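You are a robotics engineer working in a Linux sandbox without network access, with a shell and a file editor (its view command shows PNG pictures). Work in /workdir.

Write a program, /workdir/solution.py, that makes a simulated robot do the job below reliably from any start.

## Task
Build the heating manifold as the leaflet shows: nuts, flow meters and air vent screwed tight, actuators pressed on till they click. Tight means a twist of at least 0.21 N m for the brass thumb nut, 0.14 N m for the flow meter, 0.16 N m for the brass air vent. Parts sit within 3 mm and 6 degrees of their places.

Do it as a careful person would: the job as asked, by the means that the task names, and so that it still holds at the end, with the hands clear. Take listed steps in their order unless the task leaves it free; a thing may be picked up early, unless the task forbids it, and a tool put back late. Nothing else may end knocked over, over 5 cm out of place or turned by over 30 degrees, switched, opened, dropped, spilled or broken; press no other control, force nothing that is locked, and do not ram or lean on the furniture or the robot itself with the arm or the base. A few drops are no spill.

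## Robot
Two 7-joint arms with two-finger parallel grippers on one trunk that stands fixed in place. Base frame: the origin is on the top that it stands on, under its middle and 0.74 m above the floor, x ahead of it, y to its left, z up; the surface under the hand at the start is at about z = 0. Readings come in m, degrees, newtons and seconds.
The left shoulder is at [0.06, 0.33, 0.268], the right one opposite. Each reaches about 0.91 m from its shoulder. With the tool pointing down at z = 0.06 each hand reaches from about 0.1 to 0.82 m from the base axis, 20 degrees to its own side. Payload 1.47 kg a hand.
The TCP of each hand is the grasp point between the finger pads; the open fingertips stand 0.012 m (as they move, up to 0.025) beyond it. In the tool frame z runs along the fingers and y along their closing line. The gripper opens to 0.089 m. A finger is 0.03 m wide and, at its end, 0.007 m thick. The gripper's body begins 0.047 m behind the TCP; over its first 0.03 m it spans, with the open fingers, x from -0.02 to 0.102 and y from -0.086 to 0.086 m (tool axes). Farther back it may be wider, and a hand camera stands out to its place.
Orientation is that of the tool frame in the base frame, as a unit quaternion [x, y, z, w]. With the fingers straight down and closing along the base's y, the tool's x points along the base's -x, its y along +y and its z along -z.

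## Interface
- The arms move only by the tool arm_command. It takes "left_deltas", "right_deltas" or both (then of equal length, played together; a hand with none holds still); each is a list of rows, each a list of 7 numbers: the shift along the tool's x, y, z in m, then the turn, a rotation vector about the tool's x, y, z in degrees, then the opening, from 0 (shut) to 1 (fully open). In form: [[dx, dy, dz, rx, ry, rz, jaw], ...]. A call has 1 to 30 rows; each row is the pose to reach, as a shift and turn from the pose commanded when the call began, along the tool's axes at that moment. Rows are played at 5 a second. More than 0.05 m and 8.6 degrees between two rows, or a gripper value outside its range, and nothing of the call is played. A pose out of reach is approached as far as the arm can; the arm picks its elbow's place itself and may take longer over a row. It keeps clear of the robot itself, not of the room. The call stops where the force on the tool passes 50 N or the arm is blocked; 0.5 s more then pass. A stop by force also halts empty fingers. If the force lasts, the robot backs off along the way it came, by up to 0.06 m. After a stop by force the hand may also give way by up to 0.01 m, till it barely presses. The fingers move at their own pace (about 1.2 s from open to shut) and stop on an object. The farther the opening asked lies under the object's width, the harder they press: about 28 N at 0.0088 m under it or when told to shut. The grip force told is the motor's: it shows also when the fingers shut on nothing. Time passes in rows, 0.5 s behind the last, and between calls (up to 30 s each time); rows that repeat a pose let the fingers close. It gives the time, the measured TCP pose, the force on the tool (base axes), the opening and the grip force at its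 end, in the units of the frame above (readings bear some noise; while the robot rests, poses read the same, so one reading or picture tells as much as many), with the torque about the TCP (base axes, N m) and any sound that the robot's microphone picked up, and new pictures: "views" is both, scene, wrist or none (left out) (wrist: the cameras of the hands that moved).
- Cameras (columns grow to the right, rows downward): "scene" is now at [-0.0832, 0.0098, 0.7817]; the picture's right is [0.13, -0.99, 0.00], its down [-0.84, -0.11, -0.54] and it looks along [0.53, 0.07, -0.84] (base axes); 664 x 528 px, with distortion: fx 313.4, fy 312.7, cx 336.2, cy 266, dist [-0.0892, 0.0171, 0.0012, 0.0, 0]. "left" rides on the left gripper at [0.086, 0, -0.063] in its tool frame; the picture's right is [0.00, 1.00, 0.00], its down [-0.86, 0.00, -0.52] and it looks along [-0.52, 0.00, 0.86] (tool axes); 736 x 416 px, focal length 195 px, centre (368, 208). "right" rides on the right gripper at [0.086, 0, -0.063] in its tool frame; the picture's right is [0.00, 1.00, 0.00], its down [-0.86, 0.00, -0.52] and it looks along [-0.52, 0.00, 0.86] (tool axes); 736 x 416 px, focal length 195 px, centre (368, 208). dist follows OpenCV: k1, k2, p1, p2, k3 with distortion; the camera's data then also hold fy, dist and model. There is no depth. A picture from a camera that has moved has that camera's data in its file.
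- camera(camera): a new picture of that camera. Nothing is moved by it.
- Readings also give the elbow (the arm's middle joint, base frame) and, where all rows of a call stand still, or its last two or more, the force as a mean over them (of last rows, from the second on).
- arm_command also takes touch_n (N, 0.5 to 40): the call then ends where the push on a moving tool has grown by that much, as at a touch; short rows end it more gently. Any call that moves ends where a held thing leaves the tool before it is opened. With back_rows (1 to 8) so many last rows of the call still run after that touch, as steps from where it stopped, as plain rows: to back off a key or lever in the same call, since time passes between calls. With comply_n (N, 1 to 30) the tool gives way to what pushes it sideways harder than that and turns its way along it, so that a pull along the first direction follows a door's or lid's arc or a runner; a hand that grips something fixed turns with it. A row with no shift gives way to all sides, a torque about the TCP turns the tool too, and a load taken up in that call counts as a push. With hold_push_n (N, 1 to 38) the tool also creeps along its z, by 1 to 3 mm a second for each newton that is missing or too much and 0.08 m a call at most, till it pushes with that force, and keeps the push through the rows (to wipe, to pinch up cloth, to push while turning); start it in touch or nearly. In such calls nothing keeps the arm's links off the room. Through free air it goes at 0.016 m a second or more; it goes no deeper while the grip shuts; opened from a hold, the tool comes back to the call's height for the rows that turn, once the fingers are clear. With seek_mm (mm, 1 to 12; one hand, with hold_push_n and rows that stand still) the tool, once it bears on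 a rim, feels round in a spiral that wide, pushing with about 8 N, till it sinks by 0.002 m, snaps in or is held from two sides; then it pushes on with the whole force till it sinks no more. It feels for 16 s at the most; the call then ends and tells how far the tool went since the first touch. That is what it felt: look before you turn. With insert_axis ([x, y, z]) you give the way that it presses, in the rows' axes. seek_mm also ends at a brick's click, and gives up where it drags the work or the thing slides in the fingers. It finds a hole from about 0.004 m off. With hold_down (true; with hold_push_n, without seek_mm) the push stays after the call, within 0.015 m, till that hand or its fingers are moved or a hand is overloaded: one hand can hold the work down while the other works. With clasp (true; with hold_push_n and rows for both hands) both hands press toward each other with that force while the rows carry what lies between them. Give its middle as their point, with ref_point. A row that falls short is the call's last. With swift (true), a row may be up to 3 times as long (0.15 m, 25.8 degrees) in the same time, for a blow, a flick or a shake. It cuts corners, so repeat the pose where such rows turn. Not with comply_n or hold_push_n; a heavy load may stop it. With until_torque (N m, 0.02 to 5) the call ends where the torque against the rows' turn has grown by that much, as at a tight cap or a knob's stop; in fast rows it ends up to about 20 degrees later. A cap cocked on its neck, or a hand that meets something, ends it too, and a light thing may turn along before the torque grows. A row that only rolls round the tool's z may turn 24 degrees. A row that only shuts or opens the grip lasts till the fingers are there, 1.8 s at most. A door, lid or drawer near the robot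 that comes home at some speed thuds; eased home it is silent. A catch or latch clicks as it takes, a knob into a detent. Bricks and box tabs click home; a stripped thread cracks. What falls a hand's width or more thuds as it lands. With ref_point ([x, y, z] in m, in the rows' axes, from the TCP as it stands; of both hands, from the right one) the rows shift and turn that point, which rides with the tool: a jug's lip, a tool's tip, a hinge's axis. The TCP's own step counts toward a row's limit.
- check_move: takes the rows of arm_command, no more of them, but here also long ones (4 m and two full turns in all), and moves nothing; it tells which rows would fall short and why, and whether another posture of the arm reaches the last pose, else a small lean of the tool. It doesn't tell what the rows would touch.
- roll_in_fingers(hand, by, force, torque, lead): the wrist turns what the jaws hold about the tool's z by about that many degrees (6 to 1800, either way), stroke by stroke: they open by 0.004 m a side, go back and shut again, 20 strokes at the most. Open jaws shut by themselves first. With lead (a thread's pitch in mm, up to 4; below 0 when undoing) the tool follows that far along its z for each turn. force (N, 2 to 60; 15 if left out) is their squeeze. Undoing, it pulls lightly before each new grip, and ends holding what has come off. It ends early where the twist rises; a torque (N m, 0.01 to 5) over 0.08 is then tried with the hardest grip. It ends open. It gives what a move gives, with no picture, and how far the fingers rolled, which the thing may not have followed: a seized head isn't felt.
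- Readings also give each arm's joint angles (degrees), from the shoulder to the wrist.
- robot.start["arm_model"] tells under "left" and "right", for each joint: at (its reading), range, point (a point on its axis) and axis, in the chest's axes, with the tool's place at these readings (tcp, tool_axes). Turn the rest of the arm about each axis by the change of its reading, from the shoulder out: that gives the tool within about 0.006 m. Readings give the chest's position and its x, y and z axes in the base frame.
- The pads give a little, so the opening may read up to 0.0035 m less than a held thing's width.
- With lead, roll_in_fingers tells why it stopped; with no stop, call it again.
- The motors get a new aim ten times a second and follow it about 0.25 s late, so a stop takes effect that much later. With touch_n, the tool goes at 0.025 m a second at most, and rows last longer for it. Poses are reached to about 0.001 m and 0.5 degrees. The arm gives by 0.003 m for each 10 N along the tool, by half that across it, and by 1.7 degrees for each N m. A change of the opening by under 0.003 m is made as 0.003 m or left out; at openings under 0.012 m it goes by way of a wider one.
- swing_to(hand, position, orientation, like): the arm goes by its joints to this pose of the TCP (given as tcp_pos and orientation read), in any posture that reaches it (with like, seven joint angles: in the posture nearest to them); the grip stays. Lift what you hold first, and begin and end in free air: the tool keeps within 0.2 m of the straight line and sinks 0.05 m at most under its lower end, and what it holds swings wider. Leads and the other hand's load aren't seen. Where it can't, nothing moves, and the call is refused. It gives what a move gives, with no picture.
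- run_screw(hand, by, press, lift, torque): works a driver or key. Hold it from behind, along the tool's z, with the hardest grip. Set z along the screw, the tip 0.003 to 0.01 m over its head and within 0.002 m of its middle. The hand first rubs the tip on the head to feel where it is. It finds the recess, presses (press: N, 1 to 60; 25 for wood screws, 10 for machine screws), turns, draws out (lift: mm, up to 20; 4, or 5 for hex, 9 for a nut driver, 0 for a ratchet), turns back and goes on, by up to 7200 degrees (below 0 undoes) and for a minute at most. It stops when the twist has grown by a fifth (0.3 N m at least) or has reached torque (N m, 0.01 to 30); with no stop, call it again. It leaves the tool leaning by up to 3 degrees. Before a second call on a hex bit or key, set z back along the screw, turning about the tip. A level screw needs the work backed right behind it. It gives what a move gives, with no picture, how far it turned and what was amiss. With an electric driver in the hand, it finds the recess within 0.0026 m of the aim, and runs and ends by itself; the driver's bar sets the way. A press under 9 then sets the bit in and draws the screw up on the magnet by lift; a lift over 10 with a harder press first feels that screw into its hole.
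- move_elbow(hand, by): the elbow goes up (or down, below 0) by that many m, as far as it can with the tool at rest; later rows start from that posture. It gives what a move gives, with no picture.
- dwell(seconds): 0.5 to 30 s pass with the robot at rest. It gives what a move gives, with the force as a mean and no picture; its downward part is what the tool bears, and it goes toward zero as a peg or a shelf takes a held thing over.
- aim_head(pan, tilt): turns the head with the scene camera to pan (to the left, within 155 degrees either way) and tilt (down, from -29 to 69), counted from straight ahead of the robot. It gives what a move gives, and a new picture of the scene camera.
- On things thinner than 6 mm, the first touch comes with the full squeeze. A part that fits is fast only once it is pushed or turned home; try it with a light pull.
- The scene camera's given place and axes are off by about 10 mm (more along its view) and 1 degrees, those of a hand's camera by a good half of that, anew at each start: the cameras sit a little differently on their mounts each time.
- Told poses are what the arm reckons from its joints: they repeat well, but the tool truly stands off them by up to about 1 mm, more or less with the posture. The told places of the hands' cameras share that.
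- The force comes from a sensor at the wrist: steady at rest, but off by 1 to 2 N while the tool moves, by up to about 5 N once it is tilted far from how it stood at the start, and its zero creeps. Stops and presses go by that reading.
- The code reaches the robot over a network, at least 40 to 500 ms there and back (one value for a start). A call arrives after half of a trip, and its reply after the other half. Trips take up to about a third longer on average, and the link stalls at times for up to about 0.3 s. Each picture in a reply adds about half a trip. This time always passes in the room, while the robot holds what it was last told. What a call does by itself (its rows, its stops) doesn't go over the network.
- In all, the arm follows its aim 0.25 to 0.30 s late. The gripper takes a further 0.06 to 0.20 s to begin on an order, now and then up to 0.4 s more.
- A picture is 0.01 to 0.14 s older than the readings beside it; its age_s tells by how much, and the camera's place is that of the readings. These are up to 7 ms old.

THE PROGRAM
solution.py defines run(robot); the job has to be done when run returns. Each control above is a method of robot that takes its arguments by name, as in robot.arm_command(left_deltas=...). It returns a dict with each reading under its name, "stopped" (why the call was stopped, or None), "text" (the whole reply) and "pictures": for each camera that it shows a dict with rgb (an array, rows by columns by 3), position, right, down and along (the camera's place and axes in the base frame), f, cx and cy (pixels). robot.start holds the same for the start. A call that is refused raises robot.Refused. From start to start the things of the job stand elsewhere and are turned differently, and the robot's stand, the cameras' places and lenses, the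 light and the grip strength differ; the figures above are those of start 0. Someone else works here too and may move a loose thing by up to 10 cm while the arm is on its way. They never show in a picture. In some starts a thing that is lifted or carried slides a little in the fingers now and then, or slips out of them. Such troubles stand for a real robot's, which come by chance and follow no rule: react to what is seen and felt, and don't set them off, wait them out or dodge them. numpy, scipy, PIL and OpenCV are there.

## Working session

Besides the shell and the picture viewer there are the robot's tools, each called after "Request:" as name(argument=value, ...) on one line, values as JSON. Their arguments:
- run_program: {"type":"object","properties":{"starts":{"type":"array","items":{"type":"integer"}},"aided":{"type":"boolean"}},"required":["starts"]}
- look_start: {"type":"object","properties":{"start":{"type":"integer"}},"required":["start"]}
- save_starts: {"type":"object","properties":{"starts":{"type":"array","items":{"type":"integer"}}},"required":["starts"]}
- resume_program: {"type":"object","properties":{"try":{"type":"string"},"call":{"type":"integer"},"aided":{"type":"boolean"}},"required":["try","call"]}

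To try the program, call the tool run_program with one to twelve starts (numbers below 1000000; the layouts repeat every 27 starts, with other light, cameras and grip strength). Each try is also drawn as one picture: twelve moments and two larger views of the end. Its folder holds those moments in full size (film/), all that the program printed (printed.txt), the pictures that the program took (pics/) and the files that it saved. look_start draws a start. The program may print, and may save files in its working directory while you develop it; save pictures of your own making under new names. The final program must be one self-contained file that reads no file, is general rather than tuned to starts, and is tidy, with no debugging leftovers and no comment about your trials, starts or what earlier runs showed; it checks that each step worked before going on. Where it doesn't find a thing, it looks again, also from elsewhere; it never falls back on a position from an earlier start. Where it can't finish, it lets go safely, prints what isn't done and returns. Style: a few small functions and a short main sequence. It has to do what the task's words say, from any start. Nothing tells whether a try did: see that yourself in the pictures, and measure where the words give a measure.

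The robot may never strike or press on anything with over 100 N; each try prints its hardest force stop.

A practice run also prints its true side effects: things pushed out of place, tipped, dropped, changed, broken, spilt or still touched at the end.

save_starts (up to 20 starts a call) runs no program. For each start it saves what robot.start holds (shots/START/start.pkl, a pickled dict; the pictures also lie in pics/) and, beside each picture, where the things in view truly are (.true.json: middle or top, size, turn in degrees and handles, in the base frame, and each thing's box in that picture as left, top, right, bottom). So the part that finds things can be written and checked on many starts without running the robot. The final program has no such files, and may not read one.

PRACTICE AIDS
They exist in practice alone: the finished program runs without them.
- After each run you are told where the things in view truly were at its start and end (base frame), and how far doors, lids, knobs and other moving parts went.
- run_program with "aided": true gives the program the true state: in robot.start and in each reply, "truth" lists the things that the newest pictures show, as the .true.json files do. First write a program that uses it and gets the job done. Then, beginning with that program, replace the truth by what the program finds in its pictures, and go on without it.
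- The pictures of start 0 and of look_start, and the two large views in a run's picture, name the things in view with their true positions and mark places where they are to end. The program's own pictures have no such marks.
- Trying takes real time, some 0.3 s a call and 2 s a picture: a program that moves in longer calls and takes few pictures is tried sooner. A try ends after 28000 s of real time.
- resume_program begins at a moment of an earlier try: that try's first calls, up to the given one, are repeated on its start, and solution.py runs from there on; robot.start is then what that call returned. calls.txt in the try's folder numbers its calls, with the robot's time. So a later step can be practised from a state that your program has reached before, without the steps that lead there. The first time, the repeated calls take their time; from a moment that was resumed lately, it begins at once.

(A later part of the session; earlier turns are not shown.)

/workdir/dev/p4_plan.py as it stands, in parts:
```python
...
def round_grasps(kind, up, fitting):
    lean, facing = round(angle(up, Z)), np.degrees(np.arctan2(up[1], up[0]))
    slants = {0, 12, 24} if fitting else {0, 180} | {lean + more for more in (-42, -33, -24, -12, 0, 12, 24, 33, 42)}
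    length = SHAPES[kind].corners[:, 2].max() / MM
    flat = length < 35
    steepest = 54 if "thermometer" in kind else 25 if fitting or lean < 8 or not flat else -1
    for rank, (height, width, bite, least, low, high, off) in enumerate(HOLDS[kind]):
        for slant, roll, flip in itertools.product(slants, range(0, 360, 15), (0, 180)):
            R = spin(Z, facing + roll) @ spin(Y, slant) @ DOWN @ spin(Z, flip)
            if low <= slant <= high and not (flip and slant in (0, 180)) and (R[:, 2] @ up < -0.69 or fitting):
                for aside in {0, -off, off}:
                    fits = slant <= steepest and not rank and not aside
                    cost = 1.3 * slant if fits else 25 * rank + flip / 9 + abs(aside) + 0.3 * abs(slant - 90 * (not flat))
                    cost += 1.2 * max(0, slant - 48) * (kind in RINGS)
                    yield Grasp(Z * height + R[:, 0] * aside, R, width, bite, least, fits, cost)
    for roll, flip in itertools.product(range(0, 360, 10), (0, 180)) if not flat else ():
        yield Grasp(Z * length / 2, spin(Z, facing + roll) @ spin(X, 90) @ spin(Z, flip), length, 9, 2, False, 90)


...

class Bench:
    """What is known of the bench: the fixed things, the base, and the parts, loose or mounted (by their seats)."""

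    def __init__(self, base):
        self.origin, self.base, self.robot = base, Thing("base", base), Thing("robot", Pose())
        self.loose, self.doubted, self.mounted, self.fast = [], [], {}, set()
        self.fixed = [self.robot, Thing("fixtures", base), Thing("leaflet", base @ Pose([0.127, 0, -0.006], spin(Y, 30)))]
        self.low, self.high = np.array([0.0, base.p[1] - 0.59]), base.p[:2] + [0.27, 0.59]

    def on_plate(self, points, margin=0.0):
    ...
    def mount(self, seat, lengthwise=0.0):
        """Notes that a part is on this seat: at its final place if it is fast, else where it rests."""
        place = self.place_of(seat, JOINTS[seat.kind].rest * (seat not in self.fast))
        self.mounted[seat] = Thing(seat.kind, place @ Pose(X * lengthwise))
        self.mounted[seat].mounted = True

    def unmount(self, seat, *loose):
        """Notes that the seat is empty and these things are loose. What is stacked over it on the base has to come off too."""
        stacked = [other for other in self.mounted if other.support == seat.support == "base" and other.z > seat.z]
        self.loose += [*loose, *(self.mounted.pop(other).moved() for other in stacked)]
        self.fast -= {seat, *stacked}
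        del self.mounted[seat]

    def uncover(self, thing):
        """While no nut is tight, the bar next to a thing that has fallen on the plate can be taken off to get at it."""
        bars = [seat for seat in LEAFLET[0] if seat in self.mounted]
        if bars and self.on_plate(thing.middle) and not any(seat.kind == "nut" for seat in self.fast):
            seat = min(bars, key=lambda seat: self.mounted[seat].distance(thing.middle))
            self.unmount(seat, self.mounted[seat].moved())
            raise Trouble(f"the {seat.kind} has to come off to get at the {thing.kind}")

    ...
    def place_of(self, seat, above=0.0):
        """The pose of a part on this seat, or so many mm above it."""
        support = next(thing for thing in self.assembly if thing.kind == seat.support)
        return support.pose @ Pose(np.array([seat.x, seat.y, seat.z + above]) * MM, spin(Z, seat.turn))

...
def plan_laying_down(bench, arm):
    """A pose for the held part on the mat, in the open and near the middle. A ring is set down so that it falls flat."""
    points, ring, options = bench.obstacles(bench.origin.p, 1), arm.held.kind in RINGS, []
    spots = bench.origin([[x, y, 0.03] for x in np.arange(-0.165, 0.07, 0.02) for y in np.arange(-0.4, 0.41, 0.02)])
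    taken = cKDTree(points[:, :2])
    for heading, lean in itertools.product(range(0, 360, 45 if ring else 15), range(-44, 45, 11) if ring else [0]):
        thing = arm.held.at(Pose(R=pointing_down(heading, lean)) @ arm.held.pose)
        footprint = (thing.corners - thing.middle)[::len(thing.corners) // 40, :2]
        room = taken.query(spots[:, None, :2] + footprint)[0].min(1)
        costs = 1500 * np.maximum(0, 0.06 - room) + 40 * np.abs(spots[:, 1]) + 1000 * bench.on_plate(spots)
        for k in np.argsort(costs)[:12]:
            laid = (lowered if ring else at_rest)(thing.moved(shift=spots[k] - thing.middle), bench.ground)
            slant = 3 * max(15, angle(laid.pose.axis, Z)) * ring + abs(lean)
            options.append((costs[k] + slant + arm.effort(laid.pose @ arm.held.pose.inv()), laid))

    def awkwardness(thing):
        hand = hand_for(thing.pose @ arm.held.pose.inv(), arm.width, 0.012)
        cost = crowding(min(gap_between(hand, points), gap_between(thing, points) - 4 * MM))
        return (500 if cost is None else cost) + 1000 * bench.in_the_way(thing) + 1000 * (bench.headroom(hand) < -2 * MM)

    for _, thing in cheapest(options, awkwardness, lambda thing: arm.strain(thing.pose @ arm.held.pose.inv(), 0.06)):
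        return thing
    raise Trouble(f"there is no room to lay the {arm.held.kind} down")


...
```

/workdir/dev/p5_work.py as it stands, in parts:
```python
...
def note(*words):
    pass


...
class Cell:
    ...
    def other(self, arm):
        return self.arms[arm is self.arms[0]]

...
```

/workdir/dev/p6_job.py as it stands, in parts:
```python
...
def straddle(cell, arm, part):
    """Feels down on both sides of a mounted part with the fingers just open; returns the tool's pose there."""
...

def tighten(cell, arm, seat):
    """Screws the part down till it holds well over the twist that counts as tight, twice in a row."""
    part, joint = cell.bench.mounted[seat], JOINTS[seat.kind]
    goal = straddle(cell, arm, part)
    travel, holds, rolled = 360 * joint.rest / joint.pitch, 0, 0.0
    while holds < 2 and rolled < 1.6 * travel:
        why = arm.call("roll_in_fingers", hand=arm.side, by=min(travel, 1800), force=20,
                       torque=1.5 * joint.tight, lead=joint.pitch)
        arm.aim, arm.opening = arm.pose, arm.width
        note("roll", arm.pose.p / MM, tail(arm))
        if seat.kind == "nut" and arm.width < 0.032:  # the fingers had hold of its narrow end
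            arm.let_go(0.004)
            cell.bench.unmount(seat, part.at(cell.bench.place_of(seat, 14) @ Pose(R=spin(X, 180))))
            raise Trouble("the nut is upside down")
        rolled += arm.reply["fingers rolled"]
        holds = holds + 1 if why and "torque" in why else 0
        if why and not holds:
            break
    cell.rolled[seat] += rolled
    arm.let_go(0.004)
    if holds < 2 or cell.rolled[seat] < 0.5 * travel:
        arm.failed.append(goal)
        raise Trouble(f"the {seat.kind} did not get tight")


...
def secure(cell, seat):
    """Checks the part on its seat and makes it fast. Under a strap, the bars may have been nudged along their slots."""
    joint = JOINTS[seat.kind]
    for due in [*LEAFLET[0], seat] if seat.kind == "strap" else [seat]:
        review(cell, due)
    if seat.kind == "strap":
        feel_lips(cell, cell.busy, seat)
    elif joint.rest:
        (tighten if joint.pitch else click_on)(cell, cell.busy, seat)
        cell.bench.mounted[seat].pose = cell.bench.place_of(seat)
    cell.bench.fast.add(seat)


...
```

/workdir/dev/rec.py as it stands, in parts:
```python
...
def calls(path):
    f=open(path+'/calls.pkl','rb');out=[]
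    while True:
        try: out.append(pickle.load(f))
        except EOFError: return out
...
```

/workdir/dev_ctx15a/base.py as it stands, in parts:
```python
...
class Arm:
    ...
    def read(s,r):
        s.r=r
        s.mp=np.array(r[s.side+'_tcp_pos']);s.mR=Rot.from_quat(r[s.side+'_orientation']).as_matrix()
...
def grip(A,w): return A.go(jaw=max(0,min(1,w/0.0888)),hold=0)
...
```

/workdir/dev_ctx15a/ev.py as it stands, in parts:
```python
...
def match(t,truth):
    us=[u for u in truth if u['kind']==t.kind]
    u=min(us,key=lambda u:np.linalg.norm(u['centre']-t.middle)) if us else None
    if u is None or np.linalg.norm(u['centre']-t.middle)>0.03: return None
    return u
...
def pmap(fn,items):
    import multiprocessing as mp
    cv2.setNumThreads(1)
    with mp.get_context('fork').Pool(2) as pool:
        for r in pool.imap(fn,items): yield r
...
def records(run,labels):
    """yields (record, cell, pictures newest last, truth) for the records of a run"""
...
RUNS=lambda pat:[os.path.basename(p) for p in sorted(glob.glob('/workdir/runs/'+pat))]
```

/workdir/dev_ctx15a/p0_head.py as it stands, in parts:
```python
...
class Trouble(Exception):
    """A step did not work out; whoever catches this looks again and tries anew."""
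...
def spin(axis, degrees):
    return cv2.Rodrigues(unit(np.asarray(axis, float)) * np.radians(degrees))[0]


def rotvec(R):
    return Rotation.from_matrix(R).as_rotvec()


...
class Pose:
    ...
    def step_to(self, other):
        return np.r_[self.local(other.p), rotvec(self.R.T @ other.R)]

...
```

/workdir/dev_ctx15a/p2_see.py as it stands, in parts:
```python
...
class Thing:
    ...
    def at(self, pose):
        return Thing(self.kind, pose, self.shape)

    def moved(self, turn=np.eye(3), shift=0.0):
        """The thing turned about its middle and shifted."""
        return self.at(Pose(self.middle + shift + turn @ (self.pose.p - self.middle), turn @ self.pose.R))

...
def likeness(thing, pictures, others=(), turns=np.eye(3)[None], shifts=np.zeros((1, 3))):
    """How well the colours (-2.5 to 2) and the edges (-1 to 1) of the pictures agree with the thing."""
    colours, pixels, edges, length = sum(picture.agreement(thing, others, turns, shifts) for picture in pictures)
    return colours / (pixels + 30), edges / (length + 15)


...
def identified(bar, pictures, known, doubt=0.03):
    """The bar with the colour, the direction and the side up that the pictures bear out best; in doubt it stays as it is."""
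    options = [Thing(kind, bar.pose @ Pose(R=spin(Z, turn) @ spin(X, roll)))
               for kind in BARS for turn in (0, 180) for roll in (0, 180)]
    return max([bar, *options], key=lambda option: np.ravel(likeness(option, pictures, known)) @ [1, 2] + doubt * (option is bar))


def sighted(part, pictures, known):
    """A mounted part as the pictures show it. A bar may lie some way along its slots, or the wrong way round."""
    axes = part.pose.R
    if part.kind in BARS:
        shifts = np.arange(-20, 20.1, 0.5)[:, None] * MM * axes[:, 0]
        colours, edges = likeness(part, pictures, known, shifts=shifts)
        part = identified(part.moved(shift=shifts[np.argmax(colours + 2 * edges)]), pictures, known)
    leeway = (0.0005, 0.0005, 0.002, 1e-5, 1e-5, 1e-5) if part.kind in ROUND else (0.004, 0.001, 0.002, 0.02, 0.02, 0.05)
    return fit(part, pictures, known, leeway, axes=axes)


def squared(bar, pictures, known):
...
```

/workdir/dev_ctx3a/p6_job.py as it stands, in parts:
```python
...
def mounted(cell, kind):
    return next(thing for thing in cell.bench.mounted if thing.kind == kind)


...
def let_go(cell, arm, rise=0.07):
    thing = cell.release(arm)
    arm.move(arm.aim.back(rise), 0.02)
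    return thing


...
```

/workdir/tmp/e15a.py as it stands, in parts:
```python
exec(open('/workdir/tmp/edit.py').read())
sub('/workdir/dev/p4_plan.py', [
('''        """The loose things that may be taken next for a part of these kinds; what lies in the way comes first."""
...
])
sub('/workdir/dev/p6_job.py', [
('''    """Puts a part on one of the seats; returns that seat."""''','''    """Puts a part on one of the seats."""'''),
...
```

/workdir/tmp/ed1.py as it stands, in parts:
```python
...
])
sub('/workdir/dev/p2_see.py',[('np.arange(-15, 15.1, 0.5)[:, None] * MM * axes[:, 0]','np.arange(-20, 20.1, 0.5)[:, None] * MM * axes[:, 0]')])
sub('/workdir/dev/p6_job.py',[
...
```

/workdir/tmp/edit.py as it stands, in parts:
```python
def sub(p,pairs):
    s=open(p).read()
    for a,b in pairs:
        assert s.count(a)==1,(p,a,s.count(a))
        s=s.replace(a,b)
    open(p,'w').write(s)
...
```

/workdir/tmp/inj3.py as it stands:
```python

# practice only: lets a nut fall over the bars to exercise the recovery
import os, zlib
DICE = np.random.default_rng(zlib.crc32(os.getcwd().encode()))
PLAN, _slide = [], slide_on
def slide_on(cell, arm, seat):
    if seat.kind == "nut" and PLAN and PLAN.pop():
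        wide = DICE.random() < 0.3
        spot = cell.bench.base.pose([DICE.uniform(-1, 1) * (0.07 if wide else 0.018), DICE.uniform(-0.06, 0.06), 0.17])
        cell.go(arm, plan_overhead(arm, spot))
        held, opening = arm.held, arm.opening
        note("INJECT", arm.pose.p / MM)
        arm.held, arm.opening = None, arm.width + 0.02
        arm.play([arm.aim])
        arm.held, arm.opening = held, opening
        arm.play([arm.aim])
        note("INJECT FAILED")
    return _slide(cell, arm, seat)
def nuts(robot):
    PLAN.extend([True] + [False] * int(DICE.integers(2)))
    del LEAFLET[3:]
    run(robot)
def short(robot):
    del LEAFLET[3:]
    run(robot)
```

```bash
cd /workdir; cut -c1-200 runs/035_start506/notes.txt; python3 - <<'EOF'
import sys;sys.path.insert(0,'/workdir/dev')
from rec import calls
import numpy as np
k=302;last=None
for n,kw,r in calls('/workdir/runs/035_start506'):
    k+='refused' not in r
    if n=='camera' and r.get('truth'):
        s=[(round(t['centre'][1],3),t.get('turn',t.get('yaw'))) for t in r['truth'] if t['name']=='clamp strap' and t['centre'][1]>0.1]
        if s and s!=last: print(k,s);last=s
print([t for t in r.get('truth',[])][:1])
EOF
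```

```text
[305 644s] === step 4
[312 654s] take nut(228,-169,16|0){-0.1,-0.5,0.0|0} left tilt 0 cost 22 fits 1 spare 16
[317 666s] TROUBLE the nut slipped
[327 677s] === step 4
[333 686s] take nut(229,-168,16|0){-0.2,-0.7,0.0|0} left tilt 0 cost 22 fits 1 spare 16
[339 697s] hold nut(229,-168,83|0){0.0,-0.1,0.7|0} [1.65,0.4] 27.5
[342 701s] hold nut(358,13,129|0){-0.1,0.1,0.3|0} [1.71,0.46] 27.5
[342 701s] track [1.14,-0.59] -0.0858 base [359.7,99.8] [0.88,0.5] [1.58,0.51] [1.45,0.41]
[344 705s] poke [0.0,0.0] 15.7 [0.36,-0.45] [0.1,0.0,-1.2]
[346 708s] poke [1.5,0.0] 15 [0.66,0.35] [-0.3,0.2,-0.7]
[348 711s] poke [-1.5,0.0] 5.19 [-1.04,0.05] [1.0,0.2,-0.1]
[350 714s] === step 4
[354 718s] track [-1.32,0.31] 0.166 base [358.6,100.1] [0.86,0.58] [1.49,0.47] [1.29,0.42]
[354 718s] inspect nut(359,188,99|0){-1.4,-0.0,-4.8|180} [0.29,-0.09,-1.2] [-0.0,0.0,0.0] [1.15,0.35]
[357 788s] roll [358.4,188.4,122.1]  | fingers rolled: 1160.0 | strokes: 7
[359 791s] TROUBLE the nut is upside down
[363 796s] === step 4
[370 820s] take nut(359,189,93|180){-1.0,-0.5,0.5|0} left tilt 42 cost 353 fits 0 spare 16
[376 835s] hold nut(385,192,151|180){-0.5,0.0,0.8|0} [1.72,0.28] 28.2
[381 850s] laid down nut(193,61,25|116)
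[385 856s] take nut(212,62,18|48){-1.0,0.8,-2.2|132} left tilt 0 cost 97 fits 0 spare 16
[393 875s] hold nut(212,63,86|48){-1.5,-0.2,-2.3|132} [1.04,0.05] 27.2 SLID [-0.1,-0.0,7.0] 0 1.19
[398 888s] laid down nut(193,41,18|15){17.8,22.2,-1.6|165}
[402 894s] take nut(189,39,16|0){0.3,-0.8,-0.0|180} left tilt 0 cost 1 fits 1 spare 16
[405 901s] short 0.586 width 17.3 28
[405 901s] TROUBLE the fingers did not close on the nut
[413 910s] === step 4
[422 931s] take nut(233,-41,16|0){-0.8,-0.2,0.0|180} right tilt 0 cost 1 fits 1 spare 16
[428 942s] hold nut(233,-41,85|0){-0.5,-0.3,-0.6|180} [1.26,0.16] 28.2 SLID [-0.0,-0.0,5.0] 0 1.1
[431 946s] hold nut(359,188,128|0){-0.8,-0.1,3.6|179} [1.58,0.4] 28.2
[431 946s] track [-0.25,-0.64] 0.171 base [358.6,99.5] [1.18,0.67] [1.58,0.45] [1.45,0.34]
[433 951s] poke [0.0,0.0] -0.124 [-0.08,-0.05] [-0.3,-0.1,-1.5]
[435 954s] === step 4
[439 957s] track [-0.08,0.5] 0.12 base [358.7,100.0] [1.06,0.66] [1.6,0.44] [1.45,0.42]
[439 957s] inspect nut(359,188,99|0){-1.1,-1.0,-5.0|180} [0.38,-0.0,-0.95] [0.0,0.0,0.0] [1.48,0.36]
[442 1024s] roll [357.5,187.9,122.4]  | fingers rolled: 970.0 | strokes: 6
[444 1026s] TROUBLE the nut is upside down
[483 1109s] found actuator(364,-213,29|90){-1.2,0.0,0.6|0} actuator(190,-292,29|90) actuator(304,-96,29|90) red thermometer(522,-259,24|0){-0.2,-0.2,0.5|0} blue thermometer(275,-342,15|0){-0.5,-0.3,0.
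[483 1109s] === step 4
[489 1150s] take nut(358,188,93|180){0.3,0.2,1.1|0} left tilt 42 cost 347 fits 0 spare 16
[497 1173s] hold nut(385,190,150|180){0.5,-0.7,1.9|0} [1.65,0.04] 27.5
[502 1189s] laid down nut(193,101,23|94)
[507 1199s] take nut(191,99,23|90){-0.0,-0.1,0.0|0} left tilt 0 cost 208 fits 0 spare 16
[513 1211s] hold nut(191,100,91|90){-0.1,-0.6,0.1|0} [1.46,0.41] 27.2
[518 1226s] laid down nut(193,101,20|46){-2.2,-1.8,2.9|44}
[523 1236s] take nut(185,99,20|61){1.3,0.5,-4.4|-61} left tilt 17 cost 120 fits 0 spare 16
[529 1247s] hold nut(190,110,87|61){1.1,-0.1,-3.6|-61} [0.58,0.24] 28.2
[533 1260s] laid down nut(193,61,18|27){-4.2,-22.8,-2.4|153}
[537 1264s] take nut(201,62,16|0){0.7,-0.1,0.0|0} left tilt 0 cost 3 fits 1 spare 16
[543 1277s] hold nut(201,63,84|0){0.4,-0.6,0.2|0} [1.22,0.29] 28.2
[546 1281s] hold nut(359,189,128|0){0.4,-0.2,0.4|1} [1.75,0.31] 28.2
[546 1281s] track [-0.62,0.58] -0.0359 base [358.0,100.6] [1.02,0.56] [1.71,0.44] [1.14,0.27]
[548 1285s] poke [0.0,0.0] 15.7 [0.11,-0.87] [-0.7,-1.2,-0.7]
[550 1288s] poke [1.5,0.0] 17.4 [2.0,0.4] [-0.2,-0.8,-0.7]
[552 1291s] poke [-1.5,0.0] 5.36 [-0.59,-0.97] [2.8,-3.1,-1.6]
[554 1294s] === step 4
[558 1298s] track [0.21,-0.22] 0.0337 base [358.3,100.4] [0.94,0.55] [1.51,0.46] [1.21,0.38]
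[558 1298s] inspect nut(359,188,100|0){-0.7,-0.3,-0.2|0} [0.4,-0.03,0.19] [-0.0,0.0,-0.0] [1.55,0.58]
[561 1370s] roll [357.9,187.7,118.6]  | fingers rolled: 1170.0 | strokes: 7
[562 1432s] roll [358.1,187.7,115.2]  | fingers rolled: 900.0 | strokes: 6
[563 1457s] roll [358.1,188.5,115.6]  | fingers rolled: 110.0 | strokes: 3 | stopped: the twist at the wrist rose to the torque asked for
[564 1469s] roll [358.1,188.5,115.4]  | fingers rolled: 1.0 | strokes: 2 | stopped: the twist at the wrist rose to the torque asked for
[566 1472s] === step 5
[570 1475s] track [-0.43,0.23] -0.2 base [358.2,100.6] [1.07,0.53] [1.11,0.39] [1.32,0.39]
[570 1475s] inspect nut(357,12,99|0){0.7,-0.4,0.5|0} [-0.54,-0.15,-0.55] [0.0,-0.0,-0.0] [1.69,0.56]
[573 1544s] roll [357.6,12.2,120.9]  | fingers rolled: 980.0 | strokes: 6
[574 1605s] roll [357.8,12.5,118.1]  | fingers rolled: 900.0 | strokes: 6
[575 1641s] roll [357.8,11.9,116.9]  | fingers rolled: 285.0 | strokes: 4 | stopped: the twist at the wrist rose to the torque asked for
[576 1653s] roll [357.8,11.9,116.8]  | fingers rolled: 1.0 | strokes: 2 | stopped: the twist at the wrist rose to the torque asked for
[580 1661s] end real 1565 cpu 89
309 [(0.189, -93.0)]
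368 [(0.187, -99.0)]
452 [(0.189, -99.0)]
[{'name': 'red flow bar', 'centre': [0.403, 0.099, 0.06], 'size': [0.31, 0.032, 0.075], 'yaw': -90.0, 'tilt': 0, 'foot_top_z': [0.023, 0.098]}]
```

View /workdir/runs/035_start506/film.png

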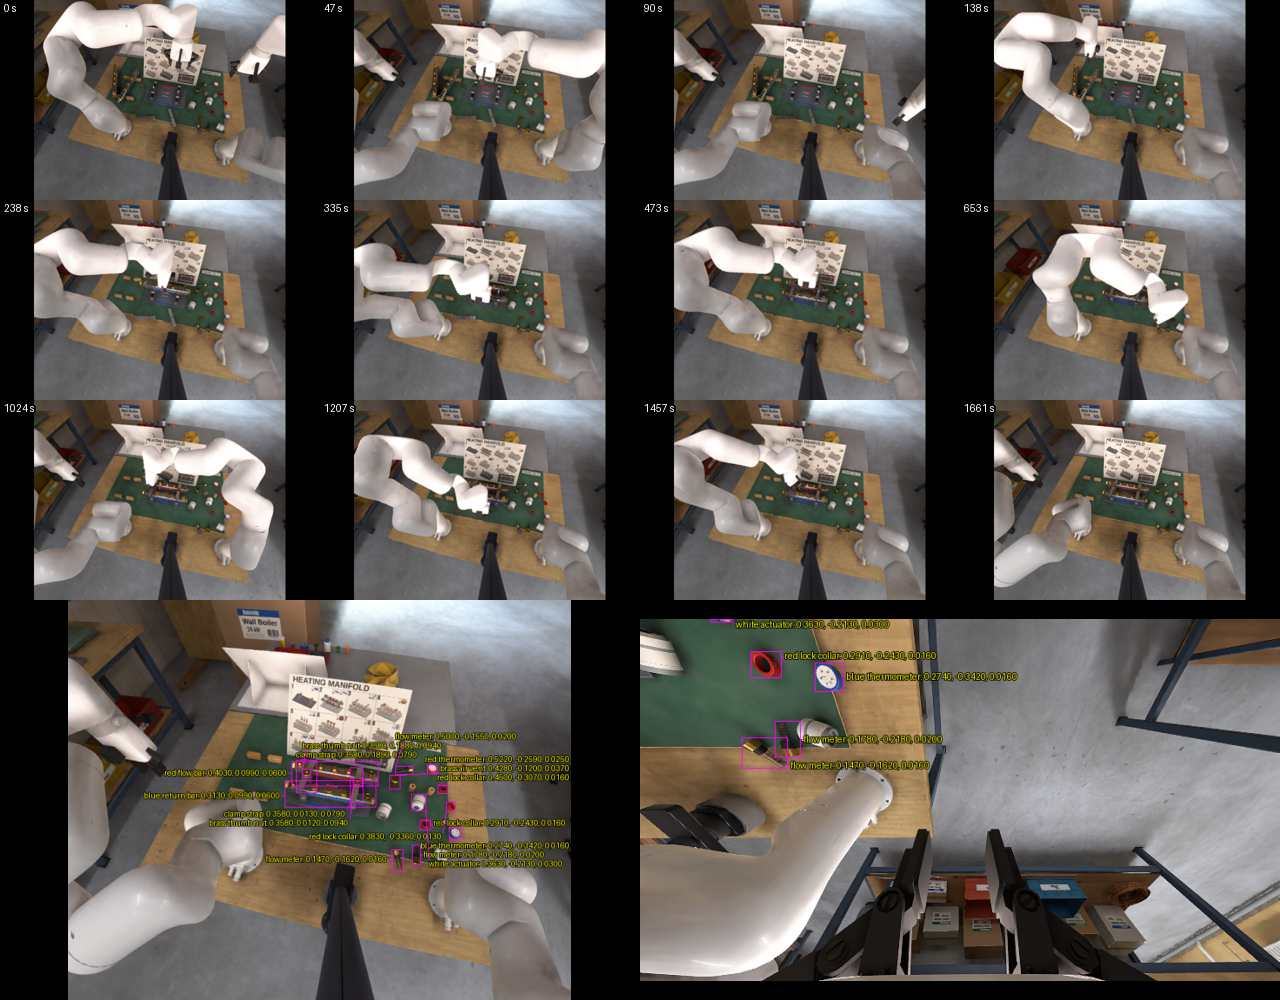

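```bash
cd /workdir; cat dev/ev.py; cat tmp/insp3.py | head -40
```

```text
"""offline evaluation helpers; exec'd on top of the built source"""
import sys,time,pickle,os;sys.path.insert(0,'/workdir/dev')
import build,ds,view
exec(build.source())
def seen(t): return '%s(%d,%d,%d|%d)'%(t.kind,*np.round(t.middle*1000),round(angle(t.pose.axis,Z)))
def record(*a): pass
def checkpoint(*a): pass
def setup(k,recal=False):
    d=ds.get(k);f='/workdir/tmp/cal_%d.pkl'%k
    if recal or not os.path.exists(f):
        out={}
        for side,a in(('left',0),('right',4)):
            m,b,miss=calibrate([Picture(p,FULL_OPEN,Pose()) for p in d['pics'][a:a+4]]);out[side]=(m.p,m.R,b.p,b.R,miss)
        pickle.dump(out,open(f,'wb'))
    c=pickle.load(open(f,'rb'));d['cal']=c
    d['pic']=lambda i:Picture(d['pics'][i],FULL_OPEN,Pose(*c[d['pics'][i]['side']][:2]))
    b0,b1=Pose(*c['left'][2:4]),Pose(*c['right'][2:4]);d['bench']=Bench(b0.nudged(b0.step_to(b1)/2))
    d['nsurvey']=20 if k!=5 else 20
    if d['looks']:
        d['nsurvey']=min(20,len(d['pics']))
    return d
def fake_cell(bench):
    c=Cell.__new__(Cell);c.bench=bench;c.arms=[];c.astray=set();return c
def match(t,truth):
    us=[u for u in truth if u['kind']==t.kind]
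    u=min(us,key=lambda u:np.linalg.norm(u['centre']-t.middle)) if us else None
    if u is None or np.linalg.norm(u['centre']-t.middle)>0.03: return None
    return u
def errors(t,u):
    e=(t.middle-u['centre'])*1000;dt=angle(t.pose.axis,Z)-u['tilt'];dy=0
    if t.kind not in ROUND:
        dy=(np.degrees(np.arctan2(t.pose.R[1,0],t.pose.R[0,0]))-u['yaw']+180)%360-180
        if t.kind=='strap': dy=dy%180-90
    return e,dt,dy
def save_things(f,ts): pickle.dump([(t.kind,t.pose.p,t.pose.R) for t in ts],open(f,'wb'))
def load_things(f): return [Thing(k,Pose(p,R)) for k,p,R in pickle.load(open(f,'rb'))]
def pmap(fn,items):
    import multiprocessing as mp
    cv2.setNumThreads(1)
    with mp.get_context('fork').Pool(2) as pool:
        for r in pool.imap(fn,items): yield r
def layout(k):
    """start readings and the bench with the loose parts as the survey found them"""
    c=pickle.load(open('/workdir/tmp/cal_%d.pkl'%k,'rb'));b0,b1=Pose(*c['left'][2:4]),Pose(*c['right'][2:4]);b=Bench(b0.nudged(b0.step_to(b1)/2))
    b.loose=load_things('/workdir/tmp/found_%d.pkl'%k);st=pickle.load(open('/workdir/shots/%d/start.pkl'%k,'rb'));st.pop('pictures')
    return st,b
class Still:
    Refused=KeyError
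    def __init__(s,start): s.start=start
    def dwell(s,**k): return dict(s.start,stopped=None)
def draw_map(b,centre,half=0.15,extra=(),f='/workdir/tmp/a.png',S=3000):
    im=np.full((int(2*half*S),)*2+(3,),235,np.uint8)
    col=dict(steel=(150,150,150),brass=(40,160,200),red=(0,0,220),blue=(220,60,0),black=(20,20,20),white=(255,255,255),grey=(120,120,120),clear=(90,140,140),wood=(90,150,190),plate=(170,160,150))
    g=np.stack(np.meshgrid(np.arange(im.shape[0]),np.arange(im.shape[1]),indexing='ij'),-1)
    P=np.concatenate([centre[:2]+half-g/S,g[...,:1]*0],-1);im[b.ground(P)>.005]=(170,200,170)
    pts=[(p,col[l]) for t in [*b.others(),*extra] for p,l in zip(t.pose(t.shape.points),t.shape.looks) if p[2]<.12]
    for p,c in sorted(pts,key=lambda x:x[0][2]):
        v,u=((centre[:2]+half-p[:2])*S).astype(int);cv2.circle(im,(int(u),int(v)),5,c,-1)
    cv2.imwrite(f,im);return im
import harness,rec,glob,types
KINDS={v:k for k,v in harness.NAMES.items()}
def records(run,labels):
    """yields (record, cell, pictures newest last, truth) for the records of a run"""
    path='/workdir/runs/'+run;cs=rec.calls(path);f=open(path+'/records.pkl','rb')
    while True:
        try: r=pickle.load(f)
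        except EOFError: return
        if r['label'] not in labels: continue
        c=Cell.__new__(Cell);c.arms=[types.SimpleNamespace(side=s) for s in('left','right')];harness.load(globals(),c,r)
        idx=[i for i in range(max(1,r['index']-6),r['index']+1) if cs[i][0]=='camera'][-(1 if r['label']=='hold' else 2):];pics=[];truth=[]
        for i in idx:
            d=rec.picture(path,cs[i][2]);a=c.arms[d['side']=='right']
            w=next(x[2][d['side']+'_grip_width'] for x in cs[i::-1] if d['side']+'_grip_width' in x[2])
            pics.append(Picture(d,w,a.mount));truth+=[dict(t,kind=KINDS.get(t['name'],t['name'])) for t in cs[i][2].get('truth',[])]
        k,p,R=r['thing'];yield r,c,Thing(k,Pose(p,R)),pics,truth
RUNS=lambda pat:[os.path.basename(p) for p in sorted(glob.glob('/workdir/runs/'+pat))]
"""inspect on seats that are still empty"""
exec(open('/workdir/dev/ev.py').read())
def job(run):
    out=[]
    for r,c,t,pics,truth in records(run,('confirm',)):
        b=c.bench;seat=min((s for st in LEAFLET for s in st if s.kind==t.kind),key=lambda s:np.linalg.norm(b.place_of(s).p-t.pose.p))
        b.mounted[seat]=t;t.mounted=True;k=[i for i,st in enumerate(LEAFLET) if seat in st][0]
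        for s in LEAFLET[k]+(LEAFLET[k+1] if k<7 and all(x in b.mounted for x in LEAFLET[k]) else []):
            if s in b.mounted or np.linalg.norm((b.place_of(s).p-t.middle)[:2])>.11: continue
            others=b.others();part=Thing(s.kind,b.place_of(s,JOINTS[s.kind].rest))
            leeway = (0.0005, 0.0005, 0.002, 1e-5, 1e-5, 1e-5) if s.kind in ROUND else (0.004, 0.001, 0.002, 0.02, 0.02, 0.05)
            f=fit(part,pics,others,leeway,axes=part.pose.R);out.append((s.kind,np.ravel(likeness(f,pics,others))))
    return out
res=[x for o in pmap(job,RUNS('023_*')) for x in o]
for k in PARTS:
    l=np.array([x[1] for x in res if x[0]==k])
    if len(l): print(k,len(l),'edge',np.sort(l[:,1])[-4:].round(2).tolist(),'col',np.sort(l[:,0])[-4:].round(2).tolist())
```

```bash
cd /workdir; cat > tmp/strapnut.py <<'EOF'
"""the strap as seen under its resting nut, against the truth"""
exec(open('/workdir/dev/ev.py').read())
def job(run):
    out=[]
    try:
        for r,c,t,pics,truth in records(run,('confirm',)):
            if t.kind not in('nut','strap'): continue
            b=c.bench;seat=min(LEAFLET[1],key=lambda s:np.linalg.norm(b.place_of(s).p-t.pose.p))
            if t.kind=='nut':
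                if seat not in b.mounted: continue
                del b.mounted[seat]
            others=b.others()+[t]*(t.kind=='nut');b.mount(seat);part=b.mounted[seat]
            f=sighted(part,pics,others);off=part.pose.step_to(f.pose);u=match(f,truth)
            if u: out.append((t.kind,run,np.abs(off[:3]).max()/MM,np.degrees(np.linalg.norm(off[3:])),np.degrees(off[5]),(u['yaw']%180-90)-np.degrees(rotvec(b.base.pose.R)[2]),*np.ravel(likeness(f,pics,others))))
    except Exception as e: print(run,repr(e)[:80])
    return out
res=[x for o in pmap(job,RUNS('031_*')+RUNS('034_start4*')+RUNS('034_start50[0-57]')+RUNS('028_*')+RUNS('035_*')) for x in o]
for k in('strap','nut'):
    a=np.array([x[2:] for x in res if x[0]==k]);print(k,len(a))
    for n,c in zip(('shift','turn','yaw seen','yaw true','colour','edges'),a.T): print('  ',n,np.percentile(c,[0,2,10,50,90,98,100]).round(2))
    print('   yaw error',np.percentile(a[:,2]-a[:,3],[0,5,50,95,100]).round(1))
for x in res:
    if x[0]=='nut' and (x[2]>2.5 or x[3]>3.3 or x[6]<.45 or x[7]<.3): print(x[1],np.round(x[2:],2))
EOF
export OMP_NUM_THREADS=1 OPENBLAS_NUM_THREADS=1; timeout 570 python3 tmp/strapnut.py
```

```text
strap 131
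   shift [0.16 0.38 0.57 0.97 1.55 1.78 3.09]
   turn [0.07 0.14 0.22 0.45 1.34 2.99 4.36]
   yaw seen [-4.36 -2.95 -1.11 -0.03  0.37  0.79  1.81]
   yaw true [-4.75 -3.2  -0.9  -0.1   0.31  0.8   0.95]
   colour [1.96 1.96 1.97 1.99 1.99 1.99 1.99]
   edges [0.44 0.47 0.5  0.59 0.64 0.67 0.69]
   yaw error [-1.  -0.5  0.1  0.5  0.9]
nut 67
   shift [0.14 0.22 0.4  0.91 1.67 2.   2.36]
   turn [0.08 0.1  0.18 0.46 1.94 2.8  2.96]
   yaw seen [-2.95 -2.76 -1.91 -0.02  0.41  1.08  1.73]
   yaw true [-9.   -7.14 -1.88 -0.09  0.37  1.11  1.22]
   colour [1.74 1.79 1.86 1.91 1.95 1.96 1.97]
   edges [0.06 0.17 0.41 0.5  0.58 0.61 0.62]
   yaw error [-0.6 -0.5  0.1  0.7  6.9]
035_start506 [ 0.65  2.96 -2.95 -9.    1.83  0.08]
035_start506 [ 0.52  2.08 -2.08 -9.    1.85  0.06]
```

```bash
cd /workdir; cat > tmp/e15b.py <<'EOF'
exec(open('/workdir/tmp/edit.py').read())
sub('/workdir/dev/p2_see.py', [
('''    """A mounted part as the pictures show it. A bar may lie some way along its slots, or the wrong way round."""''',
 '''    """A mounted part as the pictures show it. A bar may lie along its slots or the wrong way round, a strap askew."""'''),
('''        part = identified(part.moved(shift=shifts[np.argmax(colours + 2 * edges)]), pictures, known)
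''','''        part = identified(part.moved(shift=shifts[np.argmax(colours + 2 * edges)]), pictures, known)
    elif part.kind == "strap":
        turns = np.array([spin(Z, turn) for turn in np.arange(-30, 30.1, 1.5)])
        part = part.moved(turns[likeness(part, pictures, known, turns)[1].argmax()])
'''),
])
sub('/workdir/dev/p4_plan.py', [
('''                    cost += 1.2 * max(0, slant - 48) * (kind in RINGS)
''','''                    cost += (1.2 * max(0, slant - 48) + 80 * (flip and slant > 100)) * (kind in RINGS)
'''),
('range(-44, 45, 11) if ring','range(-55, 56, 11) if ring'),
('''        stacked = [other for other in self.mounted if other.support == seat.support == "base" and other.z > seat.z]
''','''        stacked = [other for other in self.mounted if lies_over(other, seat)]
'''),
('''    def uncover(self, thing):
''','''    def clamped(self):
        return any(seat.kind == "nut" for seat in self.fast)

    def shiftable_under(self, seat):
        """The seats right under this one whose parts are not clamped yet."""
        below = {"nut": LEAFLET[1], "strap": [] if self.clamped() else LEAFLET[0]}.get(seat.kind, [])
        return [other for other in below if lies_over(seat, other)]

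    def uncover(self, thing):
'''),
('''and not any(seat.kind == "nut" for seat in self.fast):
            seat = min(''','''and not self.clamped():
            seat = min('''),
('''class Bench:
''','''def lies_over(upper, lower):
    """Whether one seat on the base is stacked over another."""
    return upper.support == lower.support == "base" and upper.z > lower.z and lower.y in (0, upper.y)


class Bench:
'''),
])
sub('/workdir/dev/p6_job.py', [
('''        if seat.kind == "nut" and arm.width < 0.032:  # the fingers had hold of its narrow end
            arm.let_go(0.004)
            cell.bench.unmount(seat, part.at(cell.bench.place_of(seat, 14) @ Pose(R=spin(X, 180))))
            raise Trouble("the nut is upside down")
''',''),
('''def tighten(cell, arm, seat):
''','''def feel_disc(cell, arm, seat):
    """Closes the fingers that stand round a nut; if its disc is not between them, it is upside down and counts as loose."""
    opening = arm.opening
    arm.grip(0.018)
    width = arm.width
    arm.grip(opening)
    note("disc", width / MM)
    if width < 0.023:
        arm.let_go(0.004)
        cell.bench.unmount(seat, Thing("nut", cell.bench.place_of(seat, 14) @ Pose(R=spin(X, 180))))
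        raise Trouble("the nut is upside down")


def tighten(cell, arm, seat):
'''),
('''    goal = straddle(cell, arm, part)
    travel,''','''    goal = straddle(cell, arm, part)
    if seat.kind == "nut":
        feel_disc(cell, arm, seat)
    travel,'''),
('''    """Checks the part on its seat and makes it fast. Under a strap, the bars may have been nudged along their slots."""''',
 '''    """Checks the part on its seat, and what may have been nudged under it, and makes it fast."""'''),
('''    for due in [*LEAFLET[0], seat] if seat.kind == "strap" else [seat]:
''','''    for due in [*cell.bench.shiftable_under(seat), seat]:
'''),
])
EOF
python3 tmp/e15b.py; export OMP_NUM_THREADS=1 OPENBLAS_NUM_THREADS=1; timeout 500 python3 tmp/strapnut.py; python3 - <<'EOF'
import sys;sys.path.insert(0,'/workdir/dev')
from rec import calls
import glob,numpy as np
out=[]
for d in sorted(glob.glob('/workdir/runs/03[124]_start*')+glob.glob('/workdir/runs/028_start*')):
    if '506' in d or '508' in d: continue
    cur={};first=None;rolls=0
    for n,kw,r in calls(d):
        if n=='roll_in_fingers' and first is None: first=dict(cur)
        if n=='camera':
            ts=r.get('truth') or []
            for t in ts:
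                if t['name']=='red flow bar' and abs(t['centre'][2]-.06)<.002: y0=t['centre'][1];yaw0=t['yaw']+90
            for t in ts:
                if t['name']=='clamp strap' and abs(t['centre'][2]-.079)<.002: cur[t['centre'][1]>y0]=t['yaw']%180-90-yaw0
    if first: out+=[(first[k],cur[k]) for k in first]
a=np.array(out);print(len(a),'before',np.percentile(a[:,0],[0,2,50,98,100]),'end',np.percentile(a[:,1],[0,2,50,98,100]),'change',np.percentile(a[:,1]-a[:,0],[0,2,50,98,100]))
EOF
```

```text
strap 131
   shift [0.16 0.38 0.58 0.98 1.54 1.78 3.09]
   turn [0.07 0.13 0.22 0.45 1.4  3.04 4.44]
   yaw seen [-4.43 -2.99 -1.13 -0.04  0.37  0.86  2.01]
   yaw true [-4.75 -3.2  -0.9  -0.1   0.31  0.8   0.95]
   colour [1.96 1.96 1.97 1.99 1.99 1.99 1.99]
   edges [0.44 0.47 0.5  0.59 0.64 0.67 0.69]
   yaw error [-1.  -0.5  0.1  0.5  1.1]
nut 67
   shift [0.14 0.22 0.41 0.94 1.67 2.   2.36]
   turn [0.08 0.1  0.18 0.46 1.95 6.84 9.  ]
   yaw seen [-8.99 -6.83 -1.93 -0.02  0.41  1.1   1.73]
   yaw true [-9.   -7.14 -1.88 -0.09  0.37  1.11  1.22]
   colour [1.74 1.79 1.87 1.91 1.94 1.96 1.97]
   edges [0.37 0.38 0.42 0.5  0.58 0.61 0.62]
   yaw error [-0.6 -0.5  0.1  0.6  0.7]
035_start506 [ 0.99  8.72 -8.71 -9.    1.86  0.5 ]
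035_start506 [ 0.9   9.   -8.99 -9.    1.91  0.46]
88 before [-4. -3.  0.  1.  3.] end [-4. -3.  0.  1.  1.] change [-3.  0.  0.  1.  1.]
```

```bash
cd /workdir; export OMP_NUM_THREADS=1 OPENBLAS_NUM_THREADS=1; timeout 300 python3 tmp/dry.py 0 9 2>&1 | cut -c1-160; sed -i 's/^LIMIT=.*/LIMIT=4500/' dev/rec.py; python3 tmp/mk.py - - nuts tmp/inj3.py; cat solution.py
```

```text
L0 cpu 209 sim 1582 calls 781 Trying again, as the nut is upside down.
Trying again, as the nut is upside down.
Trying a
  HIT hand red bar ['slide_along', 'feel'] left -6.0 [453.  49.  76.] red bar(453,47,61|0)
  HIT hand blue bar ['slide_along', 'feel'] left -6.0 [363.  49.  76.] blue bar(363,48,61|0)
  laid down nut(243,51,17|14)
  TROUBLE the nut is upside down secure tighten feel_disc
  laid down nut(243,51,25|116)
L9 cpu 223 sim 1638 calls 795 Trying again, as the nut is upside down.
Trying again, as the nut is upside down.
Trying a
  ELBOW right [  81.  -30.  -51.  129.  -24.   72. -139.]
  HIT hand red bar ['slide_along', 'feel'] left -6.0 [452.  99.  76.] red bar(452,97,60|0)
  HIT hand blue bar ['slide_along', 'feel'] left -6.0 [362.  99.  76.] blue bar(362,97,60|0)
  laid down nut(242,40,16|0)
  TROUBLE the nut is upside down secure tighten feel_disc
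import sys;sys.path.insert(0,'/workdir/dev')
import harness
def run(robot): harness.launch(robot,'nuts',open('/workdir/tmp/inj3.py').read())
```

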